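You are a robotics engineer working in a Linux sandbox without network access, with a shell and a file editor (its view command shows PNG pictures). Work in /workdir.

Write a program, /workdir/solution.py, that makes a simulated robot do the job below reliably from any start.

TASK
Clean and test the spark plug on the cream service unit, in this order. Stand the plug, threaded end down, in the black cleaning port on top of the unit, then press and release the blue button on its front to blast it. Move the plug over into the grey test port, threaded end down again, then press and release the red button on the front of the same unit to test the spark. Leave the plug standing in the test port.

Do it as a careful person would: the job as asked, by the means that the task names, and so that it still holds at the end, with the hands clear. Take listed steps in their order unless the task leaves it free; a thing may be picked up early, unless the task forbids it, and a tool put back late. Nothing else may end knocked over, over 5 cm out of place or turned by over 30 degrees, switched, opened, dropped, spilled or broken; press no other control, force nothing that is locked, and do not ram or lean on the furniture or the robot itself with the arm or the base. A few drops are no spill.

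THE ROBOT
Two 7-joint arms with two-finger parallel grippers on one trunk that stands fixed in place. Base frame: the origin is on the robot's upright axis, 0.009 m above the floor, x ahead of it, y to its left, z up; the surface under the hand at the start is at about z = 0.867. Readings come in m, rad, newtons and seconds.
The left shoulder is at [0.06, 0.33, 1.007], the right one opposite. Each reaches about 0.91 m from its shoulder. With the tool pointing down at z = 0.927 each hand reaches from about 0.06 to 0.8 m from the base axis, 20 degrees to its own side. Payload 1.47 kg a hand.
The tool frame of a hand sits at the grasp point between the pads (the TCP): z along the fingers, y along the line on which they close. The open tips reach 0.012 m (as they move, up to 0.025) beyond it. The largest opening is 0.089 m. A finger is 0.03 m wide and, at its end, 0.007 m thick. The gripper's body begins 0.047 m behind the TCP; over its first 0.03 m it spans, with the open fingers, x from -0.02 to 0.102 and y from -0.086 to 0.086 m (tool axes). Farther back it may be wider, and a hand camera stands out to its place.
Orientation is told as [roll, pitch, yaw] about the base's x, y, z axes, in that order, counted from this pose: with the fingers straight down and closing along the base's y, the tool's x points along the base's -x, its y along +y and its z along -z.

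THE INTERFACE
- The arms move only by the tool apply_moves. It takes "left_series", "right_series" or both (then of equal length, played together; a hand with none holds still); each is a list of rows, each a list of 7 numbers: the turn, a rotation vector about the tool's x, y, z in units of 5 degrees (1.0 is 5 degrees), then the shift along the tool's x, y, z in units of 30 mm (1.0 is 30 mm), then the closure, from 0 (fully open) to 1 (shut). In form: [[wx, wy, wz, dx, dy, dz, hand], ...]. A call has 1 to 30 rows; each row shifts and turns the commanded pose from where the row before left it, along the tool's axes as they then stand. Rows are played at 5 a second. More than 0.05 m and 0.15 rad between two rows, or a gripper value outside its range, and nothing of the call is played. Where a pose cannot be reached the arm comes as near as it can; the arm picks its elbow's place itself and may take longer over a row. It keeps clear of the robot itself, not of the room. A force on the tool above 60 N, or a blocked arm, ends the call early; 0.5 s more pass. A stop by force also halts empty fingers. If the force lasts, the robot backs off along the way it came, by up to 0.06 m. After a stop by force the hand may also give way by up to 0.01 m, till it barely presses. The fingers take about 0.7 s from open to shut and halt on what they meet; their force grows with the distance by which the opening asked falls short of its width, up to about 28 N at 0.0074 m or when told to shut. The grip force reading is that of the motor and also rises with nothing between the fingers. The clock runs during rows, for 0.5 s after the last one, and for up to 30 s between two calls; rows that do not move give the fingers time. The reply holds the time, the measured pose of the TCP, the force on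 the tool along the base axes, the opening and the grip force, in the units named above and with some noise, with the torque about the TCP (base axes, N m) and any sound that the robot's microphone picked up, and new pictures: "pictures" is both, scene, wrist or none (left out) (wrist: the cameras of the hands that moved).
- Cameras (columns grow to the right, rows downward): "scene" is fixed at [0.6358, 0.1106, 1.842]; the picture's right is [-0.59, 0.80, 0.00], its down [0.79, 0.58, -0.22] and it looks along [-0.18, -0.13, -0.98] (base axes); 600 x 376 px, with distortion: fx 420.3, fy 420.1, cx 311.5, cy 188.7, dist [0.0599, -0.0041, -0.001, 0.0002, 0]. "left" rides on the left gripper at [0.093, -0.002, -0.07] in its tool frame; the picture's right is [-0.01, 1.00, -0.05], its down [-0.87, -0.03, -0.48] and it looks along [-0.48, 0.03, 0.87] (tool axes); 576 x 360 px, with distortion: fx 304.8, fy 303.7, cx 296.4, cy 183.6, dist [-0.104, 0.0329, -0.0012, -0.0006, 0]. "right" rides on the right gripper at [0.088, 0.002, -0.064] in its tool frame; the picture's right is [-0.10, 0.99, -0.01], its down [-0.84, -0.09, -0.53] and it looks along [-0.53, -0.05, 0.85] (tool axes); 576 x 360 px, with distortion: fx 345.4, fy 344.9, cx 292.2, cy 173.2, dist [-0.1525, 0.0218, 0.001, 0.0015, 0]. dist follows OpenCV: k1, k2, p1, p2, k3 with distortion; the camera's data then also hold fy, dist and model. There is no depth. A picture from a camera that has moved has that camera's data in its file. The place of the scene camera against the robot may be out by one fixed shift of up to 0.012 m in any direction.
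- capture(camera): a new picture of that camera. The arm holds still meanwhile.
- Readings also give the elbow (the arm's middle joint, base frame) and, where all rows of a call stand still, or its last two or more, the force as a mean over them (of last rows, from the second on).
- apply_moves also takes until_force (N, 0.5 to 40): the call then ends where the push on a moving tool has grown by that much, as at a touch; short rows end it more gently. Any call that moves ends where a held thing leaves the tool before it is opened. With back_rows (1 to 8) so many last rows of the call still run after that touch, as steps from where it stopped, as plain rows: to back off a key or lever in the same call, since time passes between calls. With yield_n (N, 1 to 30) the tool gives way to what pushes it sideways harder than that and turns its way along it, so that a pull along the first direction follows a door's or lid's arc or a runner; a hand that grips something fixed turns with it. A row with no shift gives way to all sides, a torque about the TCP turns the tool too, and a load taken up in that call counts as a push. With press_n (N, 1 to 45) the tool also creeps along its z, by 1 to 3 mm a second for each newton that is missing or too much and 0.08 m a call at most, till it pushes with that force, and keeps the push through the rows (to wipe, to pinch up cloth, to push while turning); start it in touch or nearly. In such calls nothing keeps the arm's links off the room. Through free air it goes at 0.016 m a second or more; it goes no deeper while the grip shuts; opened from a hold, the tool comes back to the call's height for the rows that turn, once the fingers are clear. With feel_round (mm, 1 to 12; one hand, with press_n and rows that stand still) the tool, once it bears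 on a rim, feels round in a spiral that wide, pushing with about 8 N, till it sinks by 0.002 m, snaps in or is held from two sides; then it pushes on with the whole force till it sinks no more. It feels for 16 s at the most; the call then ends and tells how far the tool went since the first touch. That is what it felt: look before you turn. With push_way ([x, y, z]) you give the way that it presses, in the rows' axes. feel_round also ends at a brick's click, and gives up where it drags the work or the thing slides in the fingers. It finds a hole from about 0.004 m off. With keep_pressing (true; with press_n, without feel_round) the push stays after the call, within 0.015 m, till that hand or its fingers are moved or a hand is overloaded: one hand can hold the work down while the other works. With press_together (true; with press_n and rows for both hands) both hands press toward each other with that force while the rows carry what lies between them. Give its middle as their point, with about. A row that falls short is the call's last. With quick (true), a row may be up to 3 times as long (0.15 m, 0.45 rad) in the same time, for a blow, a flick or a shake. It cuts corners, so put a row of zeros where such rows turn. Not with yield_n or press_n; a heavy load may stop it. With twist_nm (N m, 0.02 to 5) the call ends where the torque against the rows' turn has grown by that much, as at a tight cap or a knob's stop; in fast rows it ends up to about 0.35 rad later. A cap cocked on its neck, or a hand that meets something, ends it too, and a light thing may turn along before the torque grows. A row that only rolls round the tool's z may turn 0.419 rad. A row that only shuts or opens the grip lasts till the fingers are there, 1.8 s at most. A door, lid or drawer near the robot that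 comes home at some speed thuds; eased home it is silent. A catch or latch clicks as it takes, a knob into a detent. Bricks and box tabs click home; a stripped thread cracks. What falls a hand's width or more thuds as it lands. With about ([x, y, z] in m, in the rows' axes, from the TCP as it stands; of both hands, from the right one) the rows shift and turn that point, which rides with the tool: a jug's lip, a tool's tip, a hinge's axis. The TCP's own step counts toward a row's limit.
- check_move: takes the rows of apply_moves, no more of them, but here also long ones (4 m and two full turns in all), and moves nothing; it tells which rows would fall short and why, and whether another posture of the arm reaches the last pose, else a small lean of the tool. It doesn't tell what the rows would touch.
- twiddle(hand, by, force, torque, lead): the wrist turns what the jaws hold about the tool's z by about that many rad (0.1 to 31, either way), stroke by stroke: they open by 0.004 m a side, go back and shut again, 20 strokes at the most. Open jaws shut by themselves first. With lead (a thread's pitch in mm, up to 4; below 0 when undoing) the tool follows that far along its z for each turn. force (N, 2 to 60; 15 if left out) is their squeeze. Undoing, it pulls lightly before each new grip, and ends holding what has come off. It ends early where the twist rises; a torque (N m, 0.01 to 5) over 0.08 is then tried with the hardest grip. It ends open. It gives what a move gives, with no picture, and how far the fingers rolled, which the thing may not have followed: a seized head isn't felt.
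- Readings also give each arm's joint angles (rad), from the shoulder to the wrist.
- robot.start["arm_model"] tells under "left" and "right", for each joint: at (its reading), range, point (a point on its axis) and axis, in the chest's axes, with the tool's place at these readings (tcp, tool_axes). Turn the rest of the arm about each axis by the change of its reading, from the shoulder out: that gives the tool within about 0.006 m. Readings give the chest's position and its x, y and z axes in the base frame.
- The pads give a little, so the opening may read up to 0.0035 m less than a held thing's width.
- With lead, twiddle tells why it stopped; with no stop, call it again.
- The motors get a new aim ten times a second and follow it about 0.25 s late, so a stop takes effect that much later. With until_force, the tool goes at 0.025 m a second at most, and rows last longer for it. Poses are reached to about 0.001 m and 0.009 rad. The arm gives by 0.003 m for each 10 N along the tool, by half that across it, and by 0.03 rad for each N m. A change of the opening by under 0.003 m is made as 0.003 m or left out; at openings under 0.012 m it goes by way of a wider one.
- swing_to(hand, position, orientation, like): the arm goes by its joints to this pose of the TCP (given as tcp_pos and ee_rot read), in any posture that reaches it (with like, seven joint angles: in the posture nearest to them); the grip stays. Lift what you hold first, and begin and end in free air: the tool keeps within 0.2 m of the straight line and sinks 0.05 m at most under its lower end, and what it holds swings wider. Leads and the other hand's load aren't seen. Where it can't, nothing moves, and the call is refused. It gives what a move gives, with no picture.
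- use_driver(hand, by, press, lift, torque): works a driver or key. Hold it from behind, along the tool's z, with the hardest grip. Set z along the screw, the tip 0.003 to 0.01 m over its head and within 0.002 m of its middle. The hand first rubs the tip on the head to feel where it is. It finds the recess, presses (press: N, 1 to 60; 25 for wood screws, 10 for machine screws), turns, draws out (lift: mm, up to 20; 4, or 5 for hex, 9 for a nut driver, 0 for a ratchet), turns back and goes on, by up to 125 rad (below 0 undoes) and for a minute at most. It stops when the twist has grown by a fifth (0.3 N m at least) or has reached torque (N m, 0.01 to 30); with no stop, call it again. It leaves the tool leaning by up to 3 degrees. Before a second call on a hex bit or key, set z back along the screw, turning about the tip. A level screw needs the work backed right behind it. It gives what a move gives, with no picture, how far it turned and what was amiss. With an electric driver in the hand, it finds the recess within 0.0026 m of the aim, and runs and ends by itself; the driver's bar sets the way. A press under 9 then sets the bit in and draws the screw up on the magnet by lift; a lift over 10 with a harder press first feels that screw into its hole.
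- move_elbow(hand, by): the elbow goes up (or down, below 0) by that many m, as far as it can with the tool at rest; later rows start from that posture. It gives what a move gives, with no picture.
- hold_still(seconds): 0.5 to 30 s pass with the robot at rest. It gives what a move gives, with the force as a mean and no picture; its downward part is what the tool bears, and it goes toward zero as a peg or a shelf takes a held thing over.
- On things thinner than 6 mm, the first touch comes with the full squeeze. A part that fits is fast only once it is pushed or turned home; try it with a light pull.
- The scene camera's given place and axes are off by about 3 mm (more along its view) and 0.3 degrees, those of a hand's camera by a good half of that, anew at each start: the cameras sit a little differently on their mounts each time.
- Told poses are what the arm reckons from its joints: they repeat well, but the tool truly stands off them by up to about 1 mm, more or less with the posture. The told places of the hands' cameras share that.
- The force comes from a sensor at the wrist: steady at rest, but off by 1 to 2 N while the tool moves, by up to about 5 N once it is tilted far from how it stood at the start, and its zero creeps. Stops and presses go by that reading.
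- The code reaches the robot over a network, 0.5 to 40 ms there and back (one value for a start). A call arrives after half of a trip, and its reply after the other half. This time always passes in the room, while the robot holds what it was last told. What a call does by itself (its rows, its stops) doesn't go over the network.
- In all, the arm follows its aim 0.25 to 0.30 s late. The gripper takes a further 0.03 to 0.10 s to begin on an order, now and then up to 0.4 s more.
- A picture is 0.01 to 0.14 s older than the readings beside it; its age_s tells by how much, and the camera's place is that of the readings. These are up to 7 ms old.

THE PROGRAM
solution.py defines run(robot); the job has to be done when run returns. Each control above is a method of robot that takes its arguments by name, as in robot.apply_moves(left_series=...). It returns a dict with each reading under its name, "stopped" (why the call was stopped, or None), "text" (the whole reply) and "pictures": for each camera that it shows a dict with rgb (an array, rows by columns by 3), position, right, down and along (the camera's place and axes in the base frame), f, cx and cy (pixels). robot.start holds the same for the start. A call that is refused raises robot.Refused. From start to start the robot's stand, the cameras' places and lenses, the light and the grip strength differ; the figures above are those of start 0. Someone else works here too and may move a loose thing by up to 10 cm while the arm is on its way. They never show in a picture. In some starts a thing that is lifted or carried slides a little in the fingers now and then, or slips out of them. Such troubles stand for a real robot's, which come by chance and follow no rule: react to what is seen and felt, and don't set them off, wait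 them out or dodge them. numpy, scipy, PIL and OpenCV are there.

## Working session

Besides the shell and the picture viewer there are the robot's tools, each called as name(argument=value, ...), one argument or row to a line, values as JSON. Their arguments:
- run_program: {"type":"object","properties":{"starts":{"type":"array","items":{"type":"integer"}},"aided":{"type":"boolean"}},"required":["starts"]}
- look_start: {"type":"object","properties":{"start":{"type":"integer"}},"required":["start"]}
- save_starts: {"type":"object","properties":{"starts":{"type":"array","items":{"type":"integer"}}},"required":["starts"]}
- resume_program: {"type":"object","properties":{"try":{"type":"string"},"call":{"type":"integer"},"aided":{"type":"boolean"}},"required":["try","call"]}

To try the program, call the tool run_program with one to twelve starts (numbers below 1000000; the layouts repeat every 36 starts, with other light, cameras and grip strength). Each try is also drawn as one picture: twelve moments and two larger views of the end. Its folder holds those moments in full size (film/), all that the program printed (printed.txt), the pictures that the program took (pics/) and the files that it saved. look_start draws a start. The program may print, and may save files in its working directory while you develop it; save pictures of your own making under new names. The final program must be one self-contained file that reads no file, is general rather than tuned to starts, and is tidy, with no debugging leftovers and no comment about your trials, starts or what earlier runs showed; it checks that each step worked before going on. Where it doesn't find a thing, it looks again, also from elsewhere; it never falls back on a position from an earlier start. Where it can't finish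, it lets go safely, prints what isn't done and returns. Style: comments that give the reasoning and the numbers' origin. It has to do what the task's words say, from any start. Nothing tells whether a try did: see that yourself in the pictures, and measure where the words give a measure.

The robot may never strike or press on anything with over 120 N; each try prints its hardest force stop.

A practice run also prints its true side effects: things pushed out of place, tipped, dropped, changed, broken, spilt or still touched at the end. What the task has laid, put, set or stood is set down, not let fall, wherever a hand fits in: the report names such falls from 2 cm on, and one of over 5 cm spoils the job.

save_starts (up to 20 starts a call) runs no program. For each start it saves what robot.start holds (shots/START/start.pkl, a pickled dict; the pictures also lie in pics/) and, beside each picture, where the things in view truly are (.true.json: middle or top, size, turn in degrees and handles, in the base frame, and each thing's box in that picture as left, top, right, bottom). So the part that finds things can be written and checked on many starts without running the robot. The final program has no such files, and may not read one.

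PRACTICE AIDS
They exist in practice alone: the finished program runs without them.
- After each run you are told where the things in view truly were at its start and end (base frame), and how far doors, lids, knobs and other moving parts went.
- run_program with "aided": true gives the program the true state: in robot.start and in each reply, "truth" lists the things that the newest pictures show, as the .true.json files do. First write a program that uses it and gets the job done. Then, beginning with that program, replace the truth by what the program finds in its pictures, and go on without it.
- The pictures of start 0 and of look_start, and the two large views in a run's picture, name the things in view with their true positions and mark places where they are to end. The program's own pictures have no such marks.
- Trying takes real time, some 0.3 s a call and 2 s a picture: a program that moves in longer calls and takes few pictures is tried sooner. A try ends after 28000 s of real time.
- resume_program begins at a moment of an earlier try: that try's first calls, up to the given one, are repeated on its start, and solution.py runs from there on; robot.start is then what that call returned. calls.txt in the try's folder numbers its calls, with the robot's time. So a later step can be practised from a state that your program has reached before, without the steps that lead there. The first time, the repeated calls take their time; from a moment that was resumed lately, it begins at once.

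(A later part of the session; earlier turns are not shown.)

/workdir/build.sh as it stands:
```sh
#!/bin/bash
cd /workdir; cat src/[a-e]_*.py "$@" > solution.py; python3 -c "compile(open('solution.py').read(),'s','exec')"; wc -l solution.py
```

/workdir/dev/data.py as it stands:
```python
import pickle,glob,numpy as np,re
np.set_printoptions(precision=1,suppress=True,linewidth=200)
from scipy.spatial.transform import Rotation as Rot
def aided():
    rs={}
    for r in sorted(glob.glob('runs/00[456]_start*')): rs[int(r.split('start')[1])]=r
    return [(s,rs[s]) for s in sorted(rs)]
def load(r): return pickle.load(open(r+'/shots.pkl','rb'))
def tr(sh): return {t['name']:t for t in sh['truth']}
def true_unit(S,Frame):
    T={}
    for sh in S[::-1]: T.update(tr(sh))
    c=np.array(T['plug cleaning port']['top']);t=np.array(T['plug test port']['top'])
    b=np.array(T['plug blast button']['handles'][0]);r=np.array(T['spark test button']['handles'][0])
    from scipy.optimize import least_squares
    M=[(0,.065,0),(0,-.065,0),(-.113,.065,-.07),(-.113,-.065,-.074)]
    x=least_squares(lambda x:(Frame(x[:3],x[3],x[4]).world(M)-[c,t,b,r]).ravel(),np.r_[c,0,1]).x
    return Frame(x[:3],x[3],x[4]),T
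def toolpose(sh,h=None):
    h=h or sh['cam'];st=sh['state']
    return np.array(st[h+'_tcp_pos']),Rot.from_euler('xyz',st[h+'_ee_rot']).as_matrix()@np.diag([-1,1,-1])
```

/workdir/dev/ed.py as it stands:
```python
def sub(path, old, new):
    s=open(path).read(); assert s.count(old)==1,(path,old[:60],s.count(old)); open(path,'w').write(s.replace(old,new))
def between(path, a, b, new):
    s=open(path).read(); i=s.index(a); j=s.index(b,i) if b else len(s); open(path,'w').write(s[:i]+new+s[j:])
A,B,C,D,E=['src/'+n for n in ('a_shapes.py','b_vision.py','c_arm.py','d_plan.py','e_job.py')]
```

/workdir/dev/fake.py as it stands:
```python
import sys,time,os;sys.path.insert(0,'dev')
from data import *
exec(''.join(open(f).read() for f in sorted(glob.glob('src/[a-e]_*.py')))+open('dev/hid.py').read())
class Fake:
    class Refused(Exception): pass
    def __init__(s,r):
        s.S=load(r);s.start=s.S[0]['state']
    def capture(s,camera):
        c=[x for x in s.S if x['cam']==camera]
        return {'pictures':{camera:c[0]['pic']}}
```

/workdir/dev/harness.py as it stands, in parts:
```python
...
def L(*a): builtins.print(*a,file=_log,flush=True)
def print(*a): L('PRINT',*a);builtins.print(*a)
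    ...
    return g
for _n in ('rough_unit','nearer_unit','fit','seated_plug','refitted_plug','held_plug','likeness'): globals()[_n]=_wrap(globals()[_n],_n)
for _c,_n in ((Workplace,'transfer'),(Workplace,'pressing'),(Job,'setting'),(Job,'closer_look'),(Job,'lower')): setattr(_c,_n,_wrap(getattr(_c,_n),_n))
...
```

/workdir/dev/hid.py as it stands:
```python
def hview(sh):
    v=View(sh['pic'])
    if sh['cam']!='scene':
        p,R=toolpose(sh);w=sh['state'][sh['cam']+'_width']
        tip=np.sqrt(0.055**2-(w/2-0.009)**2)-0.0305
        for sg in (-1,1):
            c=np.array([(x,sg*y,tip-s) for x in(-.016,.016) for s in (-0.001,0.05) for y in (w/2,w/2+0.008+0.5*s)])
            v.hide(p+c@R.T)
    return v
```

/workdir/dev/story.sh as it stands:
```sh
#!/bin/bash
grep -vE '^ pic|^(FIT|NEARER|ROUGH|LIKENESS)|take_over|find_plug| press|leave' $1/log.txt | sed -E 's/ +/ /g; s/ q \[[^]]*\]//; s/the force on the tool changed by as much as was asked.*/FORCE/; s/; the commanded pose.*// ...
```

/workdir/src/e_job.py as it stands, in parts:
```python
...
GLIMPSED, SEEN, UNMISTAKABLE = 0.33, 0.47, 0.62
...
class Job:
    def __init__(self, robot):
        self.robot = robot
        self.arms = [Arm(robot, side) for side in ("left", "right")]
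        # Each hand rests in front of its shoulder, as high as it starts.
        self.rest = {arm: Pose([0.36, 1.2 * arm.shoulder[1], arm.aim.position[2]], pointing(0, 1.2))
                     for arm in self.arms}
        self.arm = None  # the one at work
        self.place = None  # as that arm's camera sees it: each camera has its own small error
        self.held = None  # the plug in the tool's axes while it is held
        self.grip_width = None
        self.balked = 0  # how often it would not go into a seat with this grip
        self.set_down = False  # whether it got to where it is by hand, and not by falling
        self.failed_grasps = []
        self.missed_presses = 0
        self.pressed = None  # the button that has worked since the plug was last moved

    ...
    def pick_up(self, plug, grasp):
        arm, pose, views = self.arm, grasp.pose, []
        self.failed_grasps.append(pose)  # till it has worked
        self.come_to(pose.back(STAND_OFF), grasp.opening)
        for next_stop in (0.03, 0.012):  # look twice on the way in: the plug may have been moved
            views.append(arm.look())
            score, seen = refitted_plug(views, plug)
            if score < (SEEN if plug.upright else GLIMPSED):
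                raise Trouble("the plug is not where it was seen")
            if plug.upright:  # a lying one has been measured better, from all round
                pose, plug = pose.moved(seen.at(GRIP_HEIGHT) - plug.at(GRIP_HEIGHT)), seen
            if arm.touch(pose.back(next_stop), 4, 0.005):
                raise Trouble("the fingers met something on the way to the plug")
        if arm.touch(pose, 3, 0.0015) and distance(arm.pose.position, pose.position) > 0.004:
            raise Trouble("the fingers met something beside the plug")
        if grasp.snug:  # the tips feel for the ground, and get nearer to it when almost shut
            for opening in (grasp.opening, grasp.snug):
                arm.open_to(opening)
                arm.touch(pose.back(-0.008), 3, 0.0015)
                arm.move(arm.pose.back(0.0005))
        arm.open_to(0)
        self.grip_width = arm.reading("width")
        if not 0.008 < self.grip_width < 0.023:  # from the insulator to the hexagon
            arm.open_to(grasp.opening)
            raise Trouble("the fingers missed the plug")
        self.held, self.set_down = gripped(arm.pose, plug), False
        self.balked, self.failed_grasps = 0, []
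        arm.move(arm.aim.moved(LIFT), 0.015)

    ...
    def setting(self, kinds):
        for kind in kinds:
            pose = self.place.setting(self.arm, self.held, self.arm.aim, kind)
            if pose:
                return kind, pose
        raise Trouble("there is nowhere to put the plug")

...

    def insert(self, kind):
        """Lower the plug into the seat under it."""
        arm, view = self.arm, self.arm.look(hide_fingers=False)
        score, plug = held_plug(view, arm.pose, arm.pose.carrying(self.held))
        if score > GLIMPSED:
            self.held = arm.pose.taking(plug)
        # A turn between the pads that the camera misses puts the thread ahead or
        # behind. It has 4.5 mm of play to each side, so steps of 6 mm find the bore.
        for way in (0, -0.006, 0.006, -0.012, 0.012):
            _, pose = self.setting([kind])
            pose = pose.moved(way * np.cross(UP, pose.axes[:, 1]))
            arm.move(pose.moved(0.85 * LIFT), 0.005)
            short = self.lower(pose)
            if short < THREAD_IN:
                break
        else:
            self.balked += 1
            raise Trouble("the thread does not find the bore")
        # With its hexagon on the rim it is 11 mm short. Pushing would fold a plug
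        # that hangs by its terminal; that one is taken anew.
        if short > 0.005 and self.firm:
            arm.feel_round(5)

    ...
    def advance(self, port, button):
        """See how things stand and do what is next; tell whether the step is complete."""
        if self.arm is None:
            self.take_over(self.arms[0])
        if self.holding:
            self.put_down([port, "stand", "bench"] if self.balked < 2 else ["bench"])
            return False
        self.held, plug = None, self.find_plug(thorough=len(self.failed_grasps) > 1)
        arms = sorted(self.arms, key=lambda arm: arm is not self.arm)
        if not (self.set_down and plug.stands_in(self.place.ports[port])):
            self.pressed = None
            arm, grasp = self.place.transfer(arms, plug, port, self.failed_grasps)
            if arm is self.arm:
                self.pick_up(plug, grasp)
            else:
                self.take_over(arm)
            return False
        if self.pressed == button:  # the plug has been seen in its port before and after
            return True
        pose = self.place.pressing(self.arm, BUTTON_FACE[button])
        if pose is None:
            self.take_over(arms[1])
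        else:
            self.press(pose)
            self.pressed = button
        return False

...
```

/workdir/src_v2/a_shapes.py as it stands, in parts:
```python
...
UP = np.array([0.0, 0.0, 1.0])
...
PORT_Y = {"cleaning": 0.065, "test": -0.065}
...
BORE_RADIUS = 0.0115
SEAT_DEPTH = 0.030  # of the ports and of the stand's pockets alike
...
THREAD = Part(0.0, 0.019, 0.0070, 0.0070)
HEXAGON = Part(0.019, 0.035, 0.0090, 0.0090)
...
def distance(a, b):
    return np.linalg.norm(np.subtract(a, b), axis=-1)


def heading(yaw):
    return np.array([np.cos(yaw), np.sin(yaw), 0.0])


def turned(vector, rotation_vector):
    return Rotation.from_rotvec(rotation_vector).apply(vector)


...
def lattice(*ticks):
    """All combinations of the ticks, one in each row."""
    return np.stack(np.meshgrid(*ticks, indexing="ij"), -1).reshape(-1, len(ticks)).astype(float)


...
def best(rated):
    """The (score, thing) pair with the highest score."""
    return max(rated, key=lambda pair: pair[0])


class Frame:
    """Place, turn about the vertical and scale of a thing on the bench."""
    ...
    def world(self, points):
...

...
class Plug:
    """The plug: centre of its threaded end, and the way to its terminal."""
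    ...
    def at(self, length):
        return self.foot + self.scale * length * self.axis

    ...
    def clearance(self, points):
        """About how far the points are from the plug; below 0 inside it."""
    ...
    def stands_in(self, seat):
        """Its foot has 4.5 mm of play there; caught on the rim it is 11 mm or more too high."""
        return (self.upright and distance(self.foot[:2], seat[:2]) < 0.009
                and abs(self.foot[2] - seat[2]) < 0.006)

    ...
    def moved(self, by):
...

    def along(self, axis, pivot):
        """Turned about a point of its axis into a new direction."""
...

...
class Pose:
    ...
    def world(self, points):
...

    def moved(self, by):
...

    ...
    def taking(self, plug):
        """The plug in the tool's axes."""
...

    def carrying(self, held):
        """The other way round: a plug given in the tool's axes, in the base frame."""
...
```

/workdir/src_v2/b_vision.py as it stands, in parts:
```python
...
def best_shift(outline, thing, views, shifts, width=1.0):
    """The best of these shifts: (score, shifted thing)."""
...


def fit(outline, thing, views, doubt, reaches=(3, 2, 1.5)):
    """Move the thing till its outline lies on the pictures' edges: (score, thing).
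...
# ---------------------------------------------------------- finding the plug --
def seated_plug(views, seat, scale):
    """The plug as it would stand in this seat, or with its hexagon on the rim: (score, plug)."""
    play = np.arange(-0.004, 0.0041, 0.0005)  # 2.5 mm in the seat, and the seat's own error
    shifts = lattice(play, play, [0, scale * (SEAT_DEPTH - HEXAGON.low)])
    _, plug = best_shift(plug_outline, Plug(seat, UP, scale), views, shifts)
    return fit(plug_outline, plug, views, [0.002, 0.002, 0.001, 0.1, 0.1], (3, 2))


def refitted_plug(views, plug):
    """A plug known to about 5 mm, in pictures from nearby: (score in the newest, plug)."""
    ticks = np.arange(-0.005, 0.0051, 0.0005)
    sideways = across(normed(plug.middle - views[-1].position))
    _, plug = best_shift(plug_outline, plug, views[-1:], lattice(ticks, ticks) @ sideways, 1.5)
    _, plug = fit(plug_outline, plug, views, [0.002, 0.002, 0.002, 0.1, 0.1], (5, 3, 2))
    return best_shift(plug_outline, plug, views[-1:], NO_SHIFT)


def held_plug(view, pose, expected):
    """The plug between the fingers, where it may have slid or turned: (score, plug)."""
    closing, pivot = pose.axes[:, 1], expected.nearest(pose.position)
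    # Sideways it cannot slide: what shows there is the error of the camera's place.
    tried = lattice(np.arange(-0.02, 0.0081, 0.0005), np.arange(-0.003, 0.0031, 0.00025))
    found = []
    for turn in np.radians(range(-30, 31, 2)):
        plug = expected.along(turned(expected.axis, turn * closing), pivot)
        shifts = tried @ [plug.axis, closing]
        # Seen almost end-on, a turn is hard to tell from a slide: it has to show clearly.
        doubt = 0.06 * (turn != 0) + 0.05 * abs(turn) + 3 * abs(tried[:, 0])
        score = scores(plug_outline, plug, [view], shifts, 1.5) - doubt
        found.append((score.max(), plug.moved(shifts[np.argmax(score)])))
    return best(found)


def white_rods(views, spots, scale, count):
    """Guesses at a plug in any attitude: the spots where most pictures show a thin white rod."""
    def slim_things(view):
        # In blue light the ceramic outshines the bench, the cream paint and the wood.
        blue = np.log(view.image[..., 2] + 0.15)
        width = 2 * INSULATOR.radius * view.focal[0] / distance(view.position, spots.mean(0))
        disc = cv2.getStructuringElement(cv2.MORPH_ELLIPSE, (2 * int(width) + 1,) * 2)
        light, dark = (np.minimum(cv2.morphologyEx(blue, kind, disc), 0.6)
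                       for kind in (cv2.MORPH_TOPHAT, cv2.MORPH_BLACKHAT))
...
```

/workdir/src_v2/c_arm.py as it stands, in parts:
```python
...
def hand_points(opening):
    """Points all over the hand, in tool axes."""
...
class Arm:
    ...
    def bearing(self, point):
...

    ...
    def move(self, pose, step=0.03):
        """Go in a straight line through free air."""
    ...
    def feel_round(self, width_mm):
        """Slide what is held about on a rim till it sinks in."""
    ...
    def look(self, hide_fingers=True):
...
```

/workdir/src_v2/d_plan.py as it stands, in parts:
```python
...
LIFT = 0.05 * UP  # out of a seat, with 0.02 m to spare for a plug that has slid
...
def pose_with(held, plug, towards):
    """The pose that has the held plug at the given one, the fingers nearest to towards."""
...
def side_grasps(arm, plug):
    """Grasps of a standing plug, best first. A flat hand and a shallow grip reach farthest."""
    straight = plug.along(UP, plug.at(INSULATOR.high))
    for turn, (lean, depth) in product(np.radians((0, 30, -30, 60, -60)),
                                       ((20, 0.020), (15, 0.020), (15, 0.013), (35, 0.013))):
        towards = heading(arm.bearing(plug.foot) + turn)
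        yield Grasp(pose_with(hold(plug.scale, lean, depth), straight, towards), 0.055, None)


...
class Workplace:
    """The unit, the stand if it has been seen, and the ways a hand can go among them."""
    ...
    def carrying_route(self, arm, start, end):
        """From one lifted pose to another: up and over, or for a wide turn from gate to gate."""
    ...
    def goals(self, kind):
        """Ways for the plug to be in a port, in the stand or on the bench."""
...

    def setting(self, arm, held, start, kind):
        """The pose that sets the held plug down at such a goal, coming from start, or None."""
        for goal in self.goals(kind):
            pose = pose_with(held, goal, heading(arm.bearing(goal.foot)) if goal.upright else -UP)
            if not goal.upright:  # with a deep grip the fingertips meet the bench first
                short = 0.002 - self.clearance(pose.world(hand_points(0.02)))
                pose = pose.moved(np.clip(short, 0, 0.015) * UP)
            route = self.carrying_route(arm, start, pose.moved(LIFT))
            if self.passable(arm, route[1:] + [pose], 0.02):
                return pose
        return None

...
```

```bash
cd /workdir; cat > dev/t15.py <<'E'
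exec(open('dev/fake.py').read())
def cases(r):
    S=load(r);unit=stand=None;pics=[];nf=0
    for l in open(r+'/log.txt'):
        n=[float(x) for x in re.findall(r'-?\d+\.\d*',l)]
        if l.startswith(' pic'): pics.append((int(l.split()[1]),l.split()[-1]))
        if l.startswith('FIT') and 'Frame' in l:
            f=Frame(np.array(n[1:4])/1000,np.radians(n[4]),n[5])
            if pics[-1][1]=='take_over': unit=f
            else: stand=f
        if l.startswith('SEATED') and (n[0]>.47 or '77130' in r):
            W=Workplace(unit,stand);m=np.array(n[1:4])/1000
            seat=min(W.seats,key=lambda s:distance(s,m))
            # the camera correction is not in the saved pictures: take the seat from the logged plug
            yield [S[i] for i,_ in pics[-2:]],seat,unit,n[0]
def leaning(views,seat,scale,lean=0.23,count=8):
    play=np.arange(-0.002,0.0021,0.001);found=[]
    for yaw in np.linspace(0,2*np.pi,count,endpoint=False):
        g=Plug(seat-0.0045*scale*heading(yaw),UP+lean*heading(yaw),scale)
        found.append(best_shift(plug_outline,g,views,lattice(play,play,[0,0.002])))
    return fit(plug_outline,best(found)[1],views,[0.002,0.002,0.001,0.1,0.1],(3,2))
ln=lambda p:np.degrees(np.arccos(p.axis[2]))
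if __name__=='__main__':
  for r in sys.argv[1:]:
    for sh,seat,unit,s0 in cases(r):
        V=[hview(x) for x in sh]
        t=np.arange(-.004,.0041,.001);_,u2=best_shift(unit_outline,unit,V,lattice(t,t,t));_,u2=fit(unit_outline,u2,V,[.003,.003,.003,0,0]);seat=seat+u2.origin-unit.origin
        a,p=seated_plug(V,seat,unit.scale);b,q=leaning(V,seat,unit.scale,count=12)
        print(r[5:],'%.2f | %.2f %.1f | %.2f %.1f | %.2f'%(s0,a,ln(p),b,ln(q),b-a),flush=True)
E
(python3 dev/t15.py runs/025_* runs/022_* runs/021_* runs/018_* > /tmp/a.txt &  python3 dev/t15.py runs/019_* runs/020_* > /tmp/b.txt; wait); cat /tmp/a.txt /tmp/b.txt | wc -l; cat /tmp/a.txt /tmp/b.txt | sort -k10 -g | tail -25
```

```text
337
018_start21 0.62 | 0.61 1.3 | 0.61 10.5 | -0.00
019_start38 0.62 | 0.61 0.2 | 0.61 9.8 | 0.00
019_start47 0.56 | 0.56 5.1 | 0.56 7.8 | 0.00
019_start52 0.64 | 0.65 2.1 | 0.65 10.0 | -0.00
020_start53 0.56 | 0.54 0.4 | 0.55 9.1 | 0.00
020_start55 0.64 | 0.62 1.7 | 0.63 11.6 | 0.00
020_start57 0.54 | 0.55 0.6 | 0.55 8.5 | -0.00
021_start52 0.66 | 0.66 3.8 | 0.66 9.0 | -0.00
022_start59 0.51 | 0.51 0.3 | 0.52 16.2 | 0.00
019_start49 0.54 | 0.52 0.3 | 0.53 8.5 | 0.01
019_start54 0.63 | 0.63 0.4 | 0.64 8.5 | 0.01
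020_start41 0.59 | 0.59 3.8 | 0.60 7.5 | 0.01
020_start41 0.59 | 0.59 5.5 | 0.60 7.5 | 0.01
020_start53 0.59 | 0.60 2.9 | 0.61 16.5 | 0.01
020_start55 0.66 | 0.62 2.3 | 0.62 10.6 | 0.01
021_start55 0.64 | 0.63 1.7 | 0.64 10.2 | 0.01
022_start32 0.53 | 0.53 2.5 | 0.54 9.2 | 0.01
022_start58 0.64 | 0.61 2.5 | 0.63 10.4 | 0.01
018_start0 0.63 | 0.64 1.0 | 0.66 8.6 | 0.02
018_start21 0.52 | 0.55 0.7 | 0.57 10.5 | 0.02
018_start21 0.56 | 0.54 3.2 | 0.57 10.6 | 0.02
019_start54 0.64 | 0.63 2.1 | 0.66 9.4 | 0.02
018_start13 0.52 | 0.48 4.3 | 0.51 10.6 | 0.04
019_start54 0.59 | 0.60 0.7 | 0.64 10.4 | 0.04
025_start77130 0.40 | 0.41 2.4 | 0.56 11.4 | 0.16
```

```bash
cd /workdir; python3 - <<'E'
import glob,re,numpy as np
n0=0
num=lambda l:[float(x) for x in re.findall(r'-?\d+\.\d*',l)]
for r in sorted(glob.glob('/workdir/runs/01[0-9]_*')+glob.glob('/workdir/runs/02[0-25]_*')):
    ls=[l for l in open(r+'/log.txt') if l.startswith(('HELD','LOWER','TRANSFER','SETTING')) or ('put_down' in l or 'pick_up' in l) and ' w' in l]
    for i,l in enumerate(ls):
        if l.startswith('HELD') and ls[i+1].startswith('SETTING'):
            n=num(l);lean=np.degrees(np.arcsin(min(1,np.hypot(n[4],n[5])/100)))
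            a=num([m for m in ls[:i] if m.startswith('SETTING')][-1]);b=num(ls[i+1]);lo=[]
            for m in ls[i+1:]:
                if m.startswith(('HELD','TRANSFER')): break
                if m.startswith('LOWER'): lo.append(m.split()[1])
                if 'feel_round' in m: lo.append('feel '+str(re.findall(r'touch: \[([^]]*)\]',m)))
            j=max(k for k in range(i) if ls[k].startswith('TRANSFER'))
            w=[float(x) for m in ls[j:i] for x in re.findall(r' w(\d+\.\d)',m)];w=[x for x in w if x<14]
            if abs(b[2]-a[2])>3 or len(lo)!=1 or abs(float(lo[0])+.002)>.004: print(r[14:],'%.2f'%n[0],'lean %.0f'%lean,'slide %.1f'%(b[2]-a[2]),lo,w[:1],w[-1:])
            else: n0+=1
print(n0)
E
for r in 020_start36 020_start41; do dev/story.sh runs/$r | grep -B3 -A6 -E 'HELD_PLUG.*axis \[ ?-?[0-9][0-9]\.' ; done
```

```text
010_start1 0.64 lean 0 slide -1.5 [] [11.3] [11.3]
010_start1 0.66 lean 0 slide -1.0 [] [11.5] [11.3]
010_start13 0.53 lean 0 slide -2.0 [] [10.9] [10.9]
010_start13 0.32 lean 0 slide 9.5 ["feel ['-0.0039, -0.0019, -0.0435']"] [10.9] [5.1]
010_start13 0.61 lean 0 slide -0.5 [] [10.9] [10.9]
010_start14 0.62 lean 0 slide -0.5 [] [12.0] [12.0]
010_start14 0.67 lean 0 slide 3.0 [] [12.5] [12.5]
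010_start14 0.58 lean 0 slide 0.0 [] [12.5] [12.5]
010_start21 0.63 lean 0 slide -1.0 [] [10.3] [10.3]
SETTING cleaning Pose [ 709.9 117.4 1032.9] z [ 89.3 -29.2 -34.2]
 l put_down/carry t40.5 [ 525.9 19.4 1083. ] F [ 0. -0.4 -0.3] w10.5 
 l put_down/carry t43.4 [ 710.3 117. 1083.1] F [-0.5 -0.5 -0.7] w10.5 
HELD_PLUG 0.556 m [ 713.3 116. 1058.6] axis [13.5 -4.2 99. ]
SETTING cleaning Pose [ 710. 117.4 1034. ] z [ 93. -30.4 -20.7]
 l put_down t45.1 [ 710.5 118.2 1076.8] F [ 0.4 -0.1 -0.3] w10.5 
 l put_down/touch t47.3 [ 710. 116.9 1060.5] F [ 0. -0.6 0.6] w10.5 ["stopped in row 8 (left hand): FORCE
SHORTFALL 0.028
 l put_down t48.6 [ 704.6 119.9 1076.2] F [ 0. -0.6 -0.6] w10.5 
 l put_down/touch t52.6 [ 703.6 119.7 1032.4] F [ 0. -0.2 0.5] w10.5 ["stopped in row 17 (left hand): FORCE
SETTING cleaning Pose [ 899.4 273.9 1141.7] z [ 93.7 -6.3 -34.3]
 l put_down/carry t41.1 [ 688.2 196. 1191.3] F [-1.7 0.3 0.5] w11.6 
 l put_down/carry t44.3 [ 898.7 273.6 1191. ] F [-1.7 0.4 0.1] w11.6 
HELD_PLUG 0.638 m [ 902.1 272.6 1165. ] axis [17.1 -1. 98.5]
SETTING cleaning Pose [ 899.6 274.6 1145.3] z [ 98.2 -6.6 -17.5]
 l put_down t46.0 [ 898.9 274.2 1187.3] F [-2.2 0.1 1.2] w11.6 
 l put_down/touch t48.4 [ 898.1 274.4 1169.6] F [-2.4 0. 1.8] w11.6 ["stopped in row 9 (left hand): FORCE
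SHORTFALL 0.023
 l put_down t49.8 [ 894.9 275.1 1187.3] F [-1.8 0. 1. ] w11.6 
 l put_down/touch t52.2 [ 894.5 274.5 1168.8] F [-2.1 -0.1 2. ] w11.6 ["stopped in row 10 (left hand): FORCETraceback (most recent call last):
  File "<stdin>", line 16, in <module>
ValueError: could not convert string to float: "feel ['0.0003, -0.0011, -0.0101']"
```

```bash
cd /workdir; python3 - <<'E'
import glob,re,numpy as np
n0=0
num=lambda l:[float(x) for x in re.findall(r'-?\d+\.\d*',l)]
for r in sorted(glob.glob('/workdir/runs/01[0-9]_*')+glob.glob('/workdir/runs/02[0-25]_*')):
    ls=[l for l in open(r+'/log.txt') if l.startswith(('HELD','LOWER','SHORTF','TRANSFER','SETTING')) or ('put_down' in l or 'pick_up' in l) and ' w' in l]
    for i,l in enumerate(ls):
        if l.startswith('HELD') and ls[i+1].startswith('SETTING'):
            n=num(l);lean=np.degrees(np.arcsin(min(1,np.hypot(n[4],n[5])/100)))
            a=num([m for m in ls[:i] if m.startswith('SETTING')][-1]);b=num(ls[i+1]);lo=[];fe=[]
            for m in ls[i+1:]:
                if m.startswith(('HELD','TRANSFER')): break
                if m.startswith(('LOWER','SHORTF')): lo.append(round(1000*float(m.split()[1])))
                if 'feel_round' in m: fe+=re.findall(r'touch: \[([^]]*)\]',m)
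            j=max(k for k in range(i) if ls[k].startswith('TRANSFER'))
            w=[float(x) for m in ls[j:i] for x in re.findall(r' w(\d+\.\d)',m)];w=[x for x in w if x<14]
            if abs(b[2]-a[2])>3.2 or len(lo)>1 or fe or lean>2 or (lo and abs(lo[0]+2)>4) or (w and w[0]-w[-1]>.5): print(r[14:],'%.2f'%n[0],'lean %.0f'%lean,'slide %.1f'%(b[2]-a[2]),lo,fe,w[:1],w[-1:],re.findall(r'tilt \S+',l))
            else: n0+=1
print(n0)
E
```

```text
010_start13 0.32 lean 0 slide 9.5 [] ['-0.0039, -0.0019, -0.0435'] [10.9] [5.1] []
010_start21 0.62 lean 0 slide -0.5 [] ['0.0003, -0.0011, -0.0101'] [10.3] [10.3] []
010_start3 0.42 lean 0 slide 12.5 [] [] [10.4] [9.7] []
017_start0 0.54 lean 0 slide -5.5 [2] [] [10.8] [10.8] ['tilt 3']
017_start0 0.61 lean 0 slide 0.5 [7] ['-0.001, -0.0021, -0.0106'] [10.4] [10.4] ['tilt 1']
017_start17 0.43 lean 0 slide 0.5 [9] ['-0.0004, 0.0, -0.0103'] [13.9] [9.6] ['tilt 2']
017_start4 0.44 lean 0 slide -8.0 [9] ['0.0031, 0.0054, -0.0033'] [13.6] [8.8] ['tilt 5']
018_start0 0.63 lean 0 slide 0.5 [7] ['-0.0014, -0.0018, -0.0106'] [10.8] [10.8] []
018_start13 0.55 lean 0 slide -2.0 [13] ['0.0007, 0.002, -0.0104'] [10.9] [10.9] []
018_start14 0.61 lean 0 slide 2.0 [7] ['0.0043, -0.0017, -0.0118'] [12.0] [12.0] []
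018_start14 0.49 lean 0 slide -3.5 [18] ['0.0003, -0.0008, -0.0114'] [12.0] [12.0] []
018_start21 0.62 lean 0 slide 0.0 [24, 25, 8] ['0.0031, 0.0006, -0.0011'] [10.3] [10.3] []
019_start40 0.61 lean 4 slide 5.0 [-3] [] [10.5] [10.5] []
019_start47 0.63 lean 0 slide 0.5 [24, 25, -3] [] [10.5] [10.5] []
019_start48 0.68 lean 6 slide 1.6 [26, -1] [] [10.4] [10.4] []
020_start36 0.56 lean 8 slide 1.1 [28, -2, -2] [] [10.5] [10.5] []
020_start36 0.56 lean 0 slide -0.5 [1, 1] [] [10.9] [10.9] []
020_start37 0.64 lean 0 slide 0.5 [2, 2] [] [11.2] [11.2] []
020_start37 0.51 lean 0 slide -2.0 [31, 6, 6] ['-0.0002, 0.004, -0.004'] [11.2] [9.9] []
020_start37 0.56 lean 0 slide -4.5 [33, 14, 14] ['0.0012, 0.002, -0.0111'] [11.6] [11.6] []
020_start37 0.68 lean 0 slide 2.0 [11, 11] ['0.0008, 0.0004, -0.011'] [11.6] [10.5] []
020_start37 0.71 lean 0 slide 3.0 [10, 10] ['-0.0006, 0.0032, 0.0'] [11.2] [11.2] []
020_start41 0.64 lean 10 slide 3.6 [23, 22, 24, 6, 6] ['0.0026, -0.0018, -0.0127'] [11.6] [11.6] []
020_start41 0.64 lean 0 slide 1.0 [-3, -3] [] [11.6] [11.6] []
020_start43 0.58 lean 0 slide -1.0 [-2, -2] [] [10.4] [10.4] []
020_start43 0.59 lean 0 slide -0.5 [-2, -2] [] [10.4] [10.4] []
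020_start44 0.64 lean 0 slide -2.0 [0, 0] [] [11.6] [11.6] []
020_start44 0.64 lean 0 slide 1.0 [-3, -3] [] [11.2] [11.2] []
020_start44 0.68 lean 0 slide 0.0 [-1, -1] [] [11.6] [11.6] []
020_start45 0.65 lean 0 slide -1.5 [0, 0] [] [12.0] [12.0] []
020_start45 0.67 lean 0 slide 1.0 [-2, -2] [] [12.0] [12.0] []
020_start46 0.63 lean 0 slide -0.5 [0, 0] [] [11.5] [11.5] []
020_start46 0.68 lean 0 slide -0.5 [0, 0] [] [11.5] [11.5] []
020_start48 0.69 lean 0 slide 0.0 [-1, -1] [] [10.4] [10.4] []
020_start48 0.62 lean 0 slide -2.5 [3, 3] [] [10.4] [10.4] []
020_start50 0.66 lean 0 slide 1.0 [26, -3, -3] [] [12.0] [12.0] []
020_start50 0.66 lean 0 slide -1.0 [-4, -4] [] [12.0] [12.0] []
020_start50 0.63 lean 1 slide 0.0 [-1, -1] [] [12.3] [12.3] []
020_start53 0.61 lean 0 slide 1.0 [-3, -3] [] [10.4] [10.4] []
020_start53 0.63 lean 0 slide 0.5 [-1, -1] [] [10.4] [10.4] []
020_start55 0.66 lean 0 slide -1.5 [0, 0] [] [11.6] [11.6] []
020_start55 0.52 lean 0 slide 2.5 [-1, -1] [] [11.6] [10.4] []
020_start55 0.71 lean 0 slide 1.0 [2, 2] [] [11.6] [11.2] []
020_start57 0.68 lean 0 slide 1.0 [7, 7] ['0.0004, 0.0001, -0.0102'] [10.4] [10.4] []
020_start57 0.61 lean 0 slide 0.0 [-3, -3] [] [10.4] [10.4] []
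021_start55 0.66 lean 12 slide -2.5 [28, 27, 29, -2] [] [11.6] [11.6] ['tilt 2']
022_start32 0.65 lean 0 slide 0.0 [11] ['-0.0005, 0.0021, -0.0113'] [11.5] [11.5] []
022_start58 0.68 lean 8 slide 1.2 [27, 27, -3] [] [10.8] [10.8] []
022_start77 0.64 lean 0 slide -1.0 [8] ['-0.0001, 0.0016, -0.0001'] [11.7] [11.7] []
025_start77130 0.60 lean 12 slide 1.6 [26, 24, 26, 8] ['0.0014, -0.0023, -0.0109'] [10.4] [10.4] []
91
```

```bash
cd /workdir; python3 - <<'E'
exec(open('dev/ed.py').read())
# shapes
sub(A,'''        """Its foot has 4.5 mm of play there; caught on the rim it is 11 mm or more too high."""
        return (self.upright and distance(self.foot[:2], seat[:2]) < 0.009
''','''        """Whether it stands on the seat's floor, straight within 8 degrees.

        Its foot has 4.5 mm of play there; caught on the rim it is 11 mm or more too high.
        """
        return (self.axis[2] > 0.99 and distance(self.foot[:2], seat[:2]) < 0.009
''')
# vision
between(B,'def seated_plug','def refitted_plug','''def seated_plug(views, seat, scale):
    """The plug as it would be in this seat: (score, plug).

    It may stand on the floor, hang with its hexagon on the rim, or lean against the rim.
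    """
    def fitted(guesses, shifts):
        _, guess = best(best_shift(plug_outline, guess, views, shifts) for guess in guesses)
        return fit(plug_outline, guess, views, [0.002, 0.002, 0.001, 0.1, 0.1], (3, 2))

    # Leaning, it uses up the thread's play to one side and the hexagon's to the other.
    foot_play, rim_play = BORE_RADIUS - THREAD.radius, BORE_RADIUS - HEXAGON.radius
    leaning = [Plug(seat - foot_play * way, SEAT_DEPTH * UP + (foot_play + rim_play) * way, scale)
               for way in map(heading, np.radians(range(0, 360, 30)))]
    error = np.arange(-0.002, 0.0021, 0.001)  # of the seat's own place
    score, plug = fitted(leaning, lattice(error, error, [0, 0.002]))
    play = np.arange(-0.004, 0.0041, 0.0005)  # that error and the hexagon's play
    shifts = lattice(play, play, [0, scale * (SEAT_DEPTH - HEXAGON.low)])
    # Among so many leans one may fit a little better by chance: it has to do so clearly.
    return best([fitted([Plug(seat, UP, scale)], shifts), (score - 0.08, plug)])


''')
between(B,'def held_plug','def white_rods','')
# planning
sub(D,'''    for turn, (lean, depth) in product(np.radians((0, 30, -30, 60, -60)),
                                       ((20, 0.020), (15, 0.020), (15, 0.013), (35, 0.013))):
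''','''    holds = ((20, 0.020), (15, 0.020), (15, 0.013), (10, 0.009), (35, 0.013))
    for turn, (lean, depth) in product(np.radians((0, 30, -30, 60, -60)), holds):
''')
between(D,'    def setting(self, arm, held, start, kind):','            route = self.carrying_route(arm, start','''    def setting(self, arm, held, start, kind, lean=0.0):
        """The pose that sets the held plug down at such a goal, coming from start, or None.

        In a seat it may lean towards the arm by that much, which saves reach.
        """
        for goal in self.goals(kind):
            if goal.upright:
                towards = heading(arm.bearing(goal.foot))
                leaning = goal.along(UP - lean * towards, goal.at(HEXAGON.low))
                pose = pose_with(held, leaning, towards)
            else:  # with a deep grip the fingertips meet the bench first
                pose = pose_with(held, goal, -UP)
                short = 0.002 - self.clearance(pose.world(hand_points(0.02)))
                pose = pose.moved(np.clip(short, 0, 0.015) * UP)
''')
# job
sub(E,'''        for kind in kinds:
            pose = self.place.setting(self.arm, self.held, self.arm.aim, kind)
''','''        """The first of these goals that is in reach, and the pose for it.

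        A grip never comes out quite as planned. At the end of the arm's reach a lean
        makes up for that, by some 7 mm; from so small a one the plug rights itself.
        """
        for kind, lean in product(kinds, (0, 0.04, 0.08)):
            pose = self.place.setting(self.arm, self.held, self.arm.aim, kind, lean)
''')
sub(E,'''    def insert(self, kind):
        """Lower the plug into the seat under it."""
        arm, view = self.arm, self.arm.look(hide_fingers=False)
        score, plug = held_plug(view, arm.pose, arm.pose.carrying(self.held))
        if score > GLIMPSED:
            self.held = arm.pose.taking(plug)
        # A turn between the pads that the camera misses puts the thread ahead or
        # behind. It has 4.5 mm of play to each side, so steps of 6 mm find the bore.
        for way in (0, -0.006, 0.006, -0.012, 0.012):
            _, pose = self.setting([kind])
            pose = pose.moved(way * np.cross(UP, pose.axes[:, 1]))
            arm.move(pose.moved(0.85 * LIFT), 0.005)
''','''    def insert(self, kind):
        """Lower the plug into the seat under it."""
        self.insertions += 1
        # A turn between the pads puts the thread ahead or behind, and the camera sees the
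        # held plug too nearly end-on to tell. With 4.5 mm of play, steps of 6 mm find the bore.
        for way in (0, -0.006, 0.006, -0.012, 0.012):
            _, pose = self.setting([kind])
            pose = pose.moved(way * np.cross(UP, pose.axes[:, 1]))
            self.arm.move(pose.moved(0.85 * LIFT), 0.005)
''')
sub(E,'''            self.balked += 1
''','')
sub(E,'''            arm.feel_round(5)''','''            self.arm.feel_round(5)''')
sub(E,"self.balked = 0  # how often it would not go into a seat with this grip","self.insertions = 0  # how often it has been tried at a seat with this grip")
sub(E,"self.balked, self.failed_grasps = 0, []","self.insertions, self.failed_grasps = 0, []")
sub(E,"if self.balked < 2","if self.insertions < 2")
sub('dev/harness.py',"'held_plug',","")
E
grep -n "balked\|held_plug\|nearest(" src/*.py
cat > dev/xlean.py <<'E'

# practice only: misjudge the grip once at each port, so that the plug is left leaning
_insert=Job.insert;_done=set()
def _bad_insert(self,kind):
    if kind in PORT_Y and kind not in _done:
        _done.add(kind);h=self.held;t=0.24 if kind=='test' else -0.24
        self.held=h.along(turned(h.axis,[0,-t,0]),h.at(0.012));L('FAKE turn',t)
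    _insert(self,kind)
Job.insert=_bad_insert
E
./build.sh dev/harness.py dev/xlean.py
```

```text
src/a_shapes.py:156:    def nearest(self, point):
src/d_plan.py:71:    held = held.along(held.axis * [1, 0, 1], held.nearest([0, 0, tip_reach(0)]))
1517 solution.py
```

run_program(
  starts=[77130,27,3,12],
  aided=true,
)

```text
start 77130: the program ran to its end; ended at 176 s after 116 calls; force stops 0; side effects: none; picture: runs/026_start77130/film.png
truly, at the start (base frame, m): used spark plug middle [0.54, 0.039, 0.887], turned -127.0 degrees; plug cleaning port top [0.707, 0.145, 0.943], turned -85.0 degrees; plug blast button middle [0.608, 0.137, 0.879], slid to -0.0 (shut 0.0, open 0.005); plug test port top [0.718, 0.026, 0.943], turned -85.0 degrees; spark test button middle [0.619, 0.017, 0.875], slid to -0.0 (shut 0.0, open 0.005); tail light bulb middle [0.527, -0.063, 0.864], turned -89.0 degrees; black charging clamp middle [0.582, -0.097, 0.872], turned -83.0 degrees; fuse middle [0.55, -0.172, 0.844], turned -32.0 degrees; spark plug stand middle [0.541, 0.057, 0.859], turned -93.0 degrees; motorbike battery middle [0.623, -0.275, 0.899], turned -85.0 degrees; socket middle [0.354, 0.369, 0.855], turned -85.0 degrees
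truly, at the end (base frame, m): used spark plug middle [0.719, 0.025, 0.981], turned -117.0 degrees; plug cleaning port top [0.707, 0.145, 0.943], turned -85.0 degrees; plug blast button middle [0.608, 0.137, 0.879], slid to -0.0 (shut 0.0, open 0.005); plug test port top [0.718, 0.026, 0.943], turned -85.0 degrees; spark test button middle [0.619, 0.017, 0.875], slid to -0.0 (shut 0.0, open 0.005); spark plug stand middle [0.541, 0.057, 0.859], turned -93.0 degrees; soldering iron middle [0.572, 0.415, 0.878], turned -85.0 degrees; soldering iron rest middle [0.575, 0.389, 0.863], turned -85.0 degrees; soldering iron lead middle [0.688, 0.269, 0.848]; tail light bulb middle [0.527, -0.063, 0.864], turned -89.0 degrees; soldering station switch middle [0.739, 0.346, 0.886], turned to -0.0 degrees (shut 0.0, open 50.0); M8 nut middle [0.384, 0.446, 0.845], turned 95.0 degrees; black charging clamp middle [0.582, -0.097, 0.872], turned -83.0 degrees; motorbike battery middle [0.623, -0.275, 0.899], turned -85.0 degrees; battery pack middle [0.624, -0.488, 0.869], turned -89.0 degrees; soldering heat dial middle [0.735, 0.401, 0.875], turned to 0.0 degrees (shut 0.0, open 120.0)
truly, parts that move: plug blast button slides from 0 (shut) to 5 (open) mm: -0 at the start, -0 to 4.6 on the way, -0 at the end; spark test button slides from 0 (shut) to 5 (open) mm: -0 at the start, -0 to 4.6 on the way, -0 at the end; soldering station switch turns from 0 (shut) to 50 (open) degrees: -0 at the start, -0 to -0 on the way, -0 at the end; soldering heat dial turns from 0 (shut) to 120 (open) degrees: 0 at the start, 0 to 0 on the way, 0 at the end; charger voltage dial turns from 0 (shut) to 60 (open) degrees: 0 at the start, 0 to 0 on the way, 0 at the end
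The plug is cleaned and tested, and stands in the test port.

start 27: the program ran to its end; ended at 675 s after 367 calls; force stops 0; side effects: none; picture: runs/026_start27/film.png
truly, at the start (base frame, m): used spark plug middle [0.72, -0.065, 1.006], turned 54.0 degrees; plug cleaning port top [0.902, 0.054, 1.07], turned -85.0 degrees; plug blast button middle [0.79, 0.044, 0.997], slid to -0.0 (shut 0.0, open 0.005); plug test port top [0.914, -0.082, 1.07], turned -85.0 degrees; spark test button middle [0.802, -0.092, 0.993], slid to -0.0 (shut 0.0, open 0.005); socket middle [0.499, 0.309, 0.971], turned -85.0 degrees; M8 nut middle [0.534, 0.397, 0.958], turned -85.0 degrees
truly, at the end (base frame, m): used spark plug middle [0.913, -0.081, 1.113], turned 46.0 degrees; plug cleaning port top [0.902, 0.054, 1.07], turned -85.0 degrees; plug blast button middle [0.79, 0.044, 0.997], slid to -0.0 (shut 0.0, open 0.005); plug test port top [0.914, -0.082, 1.07], turned -85.0 degrees; spark test button middle [0.802, -0.092, 0.993], slid to -0.0 (shut 0.0, open 0.005); spark plug stand middle [0.713, -0.045, 0.975], turned -69.0 degrees; tail light bulb middle [0.743, -0.173, 0.979], turned -93.0 degrees; socket middle [0.499, 0.309, 0.971], turned -85.0 degrees; M8 nut middle [0.534, 0.397, 0.958], turned -85.0 degrees; spanner middle [0.431, 0.599, 0.958], turned -65.0 degrees; fuse middle [0.713, -0.288, 0.957], turned -35.0 degrees; solder reel middle [0.649, 0.523, 0.97], turned -85.0 degrees
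truly, parts that move: plug blast button slides from 0 (shut) to 5 (open) mm: -0 at the start, -0 to 5.3 on the way, -0 at the end; spark test button slides from 0 (shut) to 5 (open) mm: -0 at the start, -0 to 5.3 on the way, -0 at the end; soldering station switch turns from 0 (shut) to 50 (open) degrees: -0 at the start, -0 to -0 on the way, -0 at the end; soldering heat dial turns from 0 (shut) to 120 (open) degrees: 0 at the start, 0 to 0 on the way, 0 at the end; socket drawer slides from 0 (shut) to 438 (open) mm: 0 at the start, 0 to 0 on the way, 0 at the end
Trying again: there is nowhere to put the plug.
Trying again: there is nowhere to put the plug.
Trying again: a move ended early: stopped in row 3 (right hand): the held thing left the tool; the commanded pose is now the measured one.
Trying again: the fingers missed the plug.
The plug is cleaned and tested, and stands in the test port.

start 3: the program ran to its end; ended at 224 s after 137 calls; force stops 0; side effects: none; picture: runs/026_start3/film.png
truly, at the start (base frame, m): used spark plug middle [0.587, 0.031, 0.894], turned 114.0 degrees; plug cleaning port top [0.77, 0.119, 0.952], turned -87.0 degrees; plug blast button middle [0.67, 0.114, 0.887], slid to -0.0 (shut 0.0, open 0.005); plug test port top [0.776, -0.003, 0.952], turned -87.0 degrees; spark test button middle [0.676, -0.008, 0.883], slid to -0.0 (shut 0.0, open 0.005); socket middle [0.421, 0.36, 0.863], turned -87.0 degrees; black charging clamp middle [0.596, -0.18, 0.88], turned -47.0 degrees; tail light bulb middle [0.598, -0.145, 0.871], turned -84.0 degrees; spark plug stand middle [0.588, 0.05, 0.867], turned -94.0 degrees
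truly, at the end (base frame, m): used spark plug middle [0.778, -0.004, 0.99], turned 124.0 degrees; plug cleaning port top [0.77, 0.119, 0.952], turned -87.0 degrees; plug blast button middle [0.67, 0.114, 0.887], slid to -0.0 (shut 0.0, open 0.005); plug test port top [0.776, -0.003, 0.952], turned -87.0 degrees; spark test button middle [0.676, -0.008, 0.883], slid to -0.0 (shut 0.0, open 0.005); spark plug stand middle [0.588, 0.05, 0.867], turned -94.0 degrees; soldering iron rest middle [0.645, 0.371, 0.87], turned -87.0 degrees; soldering iron lead middle [0.755, 0.28, 0.855]; soldering station switch middle [0.811, 0.321, 0.894], turned to -0.0 degrees (shut 0.0, open 50.0); fuse middle [0.648, -0.088, 0.851], turned -33.0 degrees; M8 nut middle [0.944, 0.152, 1.128], turned -114.0 degrees; M8 nut middle [0.948, 0.118, 1.128], turned -104.0 degrees; tail light bulb middle [0.598, -0.145, 0.871], turned -84.0 degrees; M8 nut middle [0.95, 0.085, 1.128], turned -79.0 degrees; soldering heat dial middle [0.808, 0.377, 0.883], turned to 0.0 degrees (shut 0.0, open 120.0); M8 nut middle [0.972, 0.153, 1.128], turned -108.0 degrees
truly, parts that move: plug blast button slides from 0 (shut) to 5 (open) mm: -0 at the start, -0 to 4.7 on the way, -0 at the end; spark test button slides from 0 (shut) to 5 (open) mm: -0 at the start, -0 to 4.7 on the way, -0 at the end; soldering station switch turns from 0 (shut) to 50 (open) degrees: -0 at the start, -0 to -0 on the way, -0 at the end; socket drawer slides from 0 (shut) to 390 (open) mm: 0 at the start, 0 to 0 on the way, 0 at the end; soldering heat dial turns from 0 (shut) to 120 (open) degrees: 0 at the start, 0 to 0 on the way, 0 at the end; charger voltage dial turns from 0 (shut) to 60 (open) degrees: 0 at the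 start, 0 to 0 on the way, 0 at the end
The plug is cleaned and tested, and stands in the test port.

start 12: the program ran to its end; ended at 323 s after 188 calls; force stops 0; side effects: none; picture: runs/026_start12/film.png
truly, at the start (base frame, m): used spark plug middle [0.592, -0.041, 0.887], turned 169.0 degrees; plug cleaning port top [0.79, 0.009, 0.945], turned -97.0 degrees; plug blast button middle [0.691, 0.021, 0.879], slid to -0.0 (shut 0.0, open 0.005); plug test port top [0.776, -0.111, 0.945], turned -97.0 degrees; spark test button middle [0.677, -0.1, 0.876], slid to -0.0 (shut 0.0, open 0.005); tail light bulb middle [0.511, -0.184, 0.864], turned -55.0 degrees; socket middle [0.486, 0.302, 0.856], turned -97.0 degrees; spark plug stand middle [0.598, -0.023, 0.86], turned -109.0 degrees; fuse middle [0.629, -0.19, 0.844], turned -54.0 degrees
truly, at the end (base frame, m): used spark plug middle [0.776, -0.111, 0.982], turned 167.0 degrees; plug cleaning port top [0.79, 0.009, 0.945], turned -97.0 degrees; plug blast button middle [0.691, 0.021, 0.879], slid to -0.0 (shut 0.0, open 0.005); plug test port top [0.776, -0.111, 0.945], turned -97.0 degrees; spark test button middle [0.677, -0.1, 0.876], slid to -0.0 (shut 0.0, open 0.005); tail light bulb middle [0.511, -0.184, 0.864], turned -55.0 degrees; spark plug stand middle [0.598, -0.023, 0.86], turned -109.0 degrees; fuse middle [0.629, -0.19, 0.844], turned -54.0 degrees; socket middle [0.486, 0.302, 0.856], turned -97.0 degrees; black charging clamp middle [0.65, -0.308, 0.873], turned -89.0 degrees; M8 nut middle [0.532, 0.372, 0.845], turned -97.0 degrees; spanner middle [0.479, 0.565, 0.845], turned -77.0 degrees; motorbike battery middle [0.622, -0.389, 0.9],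 turned -97.0 degrees; socket drawer middle [0.472, -0.17, 0.716], slid to 0.0 (shut 0.0, open 0.388); solder reel middle [0.655, 0.461, 0.854], turned -97.0 degrees; black charging lead middle [0.762, -0.329, 0.846]
truly, parts that move: plug blast button slides from 0 (shut) to 5 (open) mm: -0 at the start, -0 to 4.7 on the way, -0 at the end; spark test button slides from 0 (shut) to 5 (open) mm: -0 at the start, -0 to 4.7 on the way, -0 at the end; socket drawer slides from 0 (shut) to 388 (open) mm: 0 at the start, 0 to 0 on the way, 0 at the end; charger voltage dial turns from 0 (shut) to 60 (open) degrees: 0 at the start, 0 to 0 on the way, 0 at the end; soldering station switch turns from 0 (shut) to 50 (open) degrees: -0 at the start, -0 to -0 on the way, -0 at the end; soldering heat dial turns from 0 (shut) to 120 (open) degrees: 0 at the start, 0 to 0 on the way, 0 at the end
Trying again: there is nowhere to put the plug.
The plug is cleaned and tested, and stands in the test port.
```

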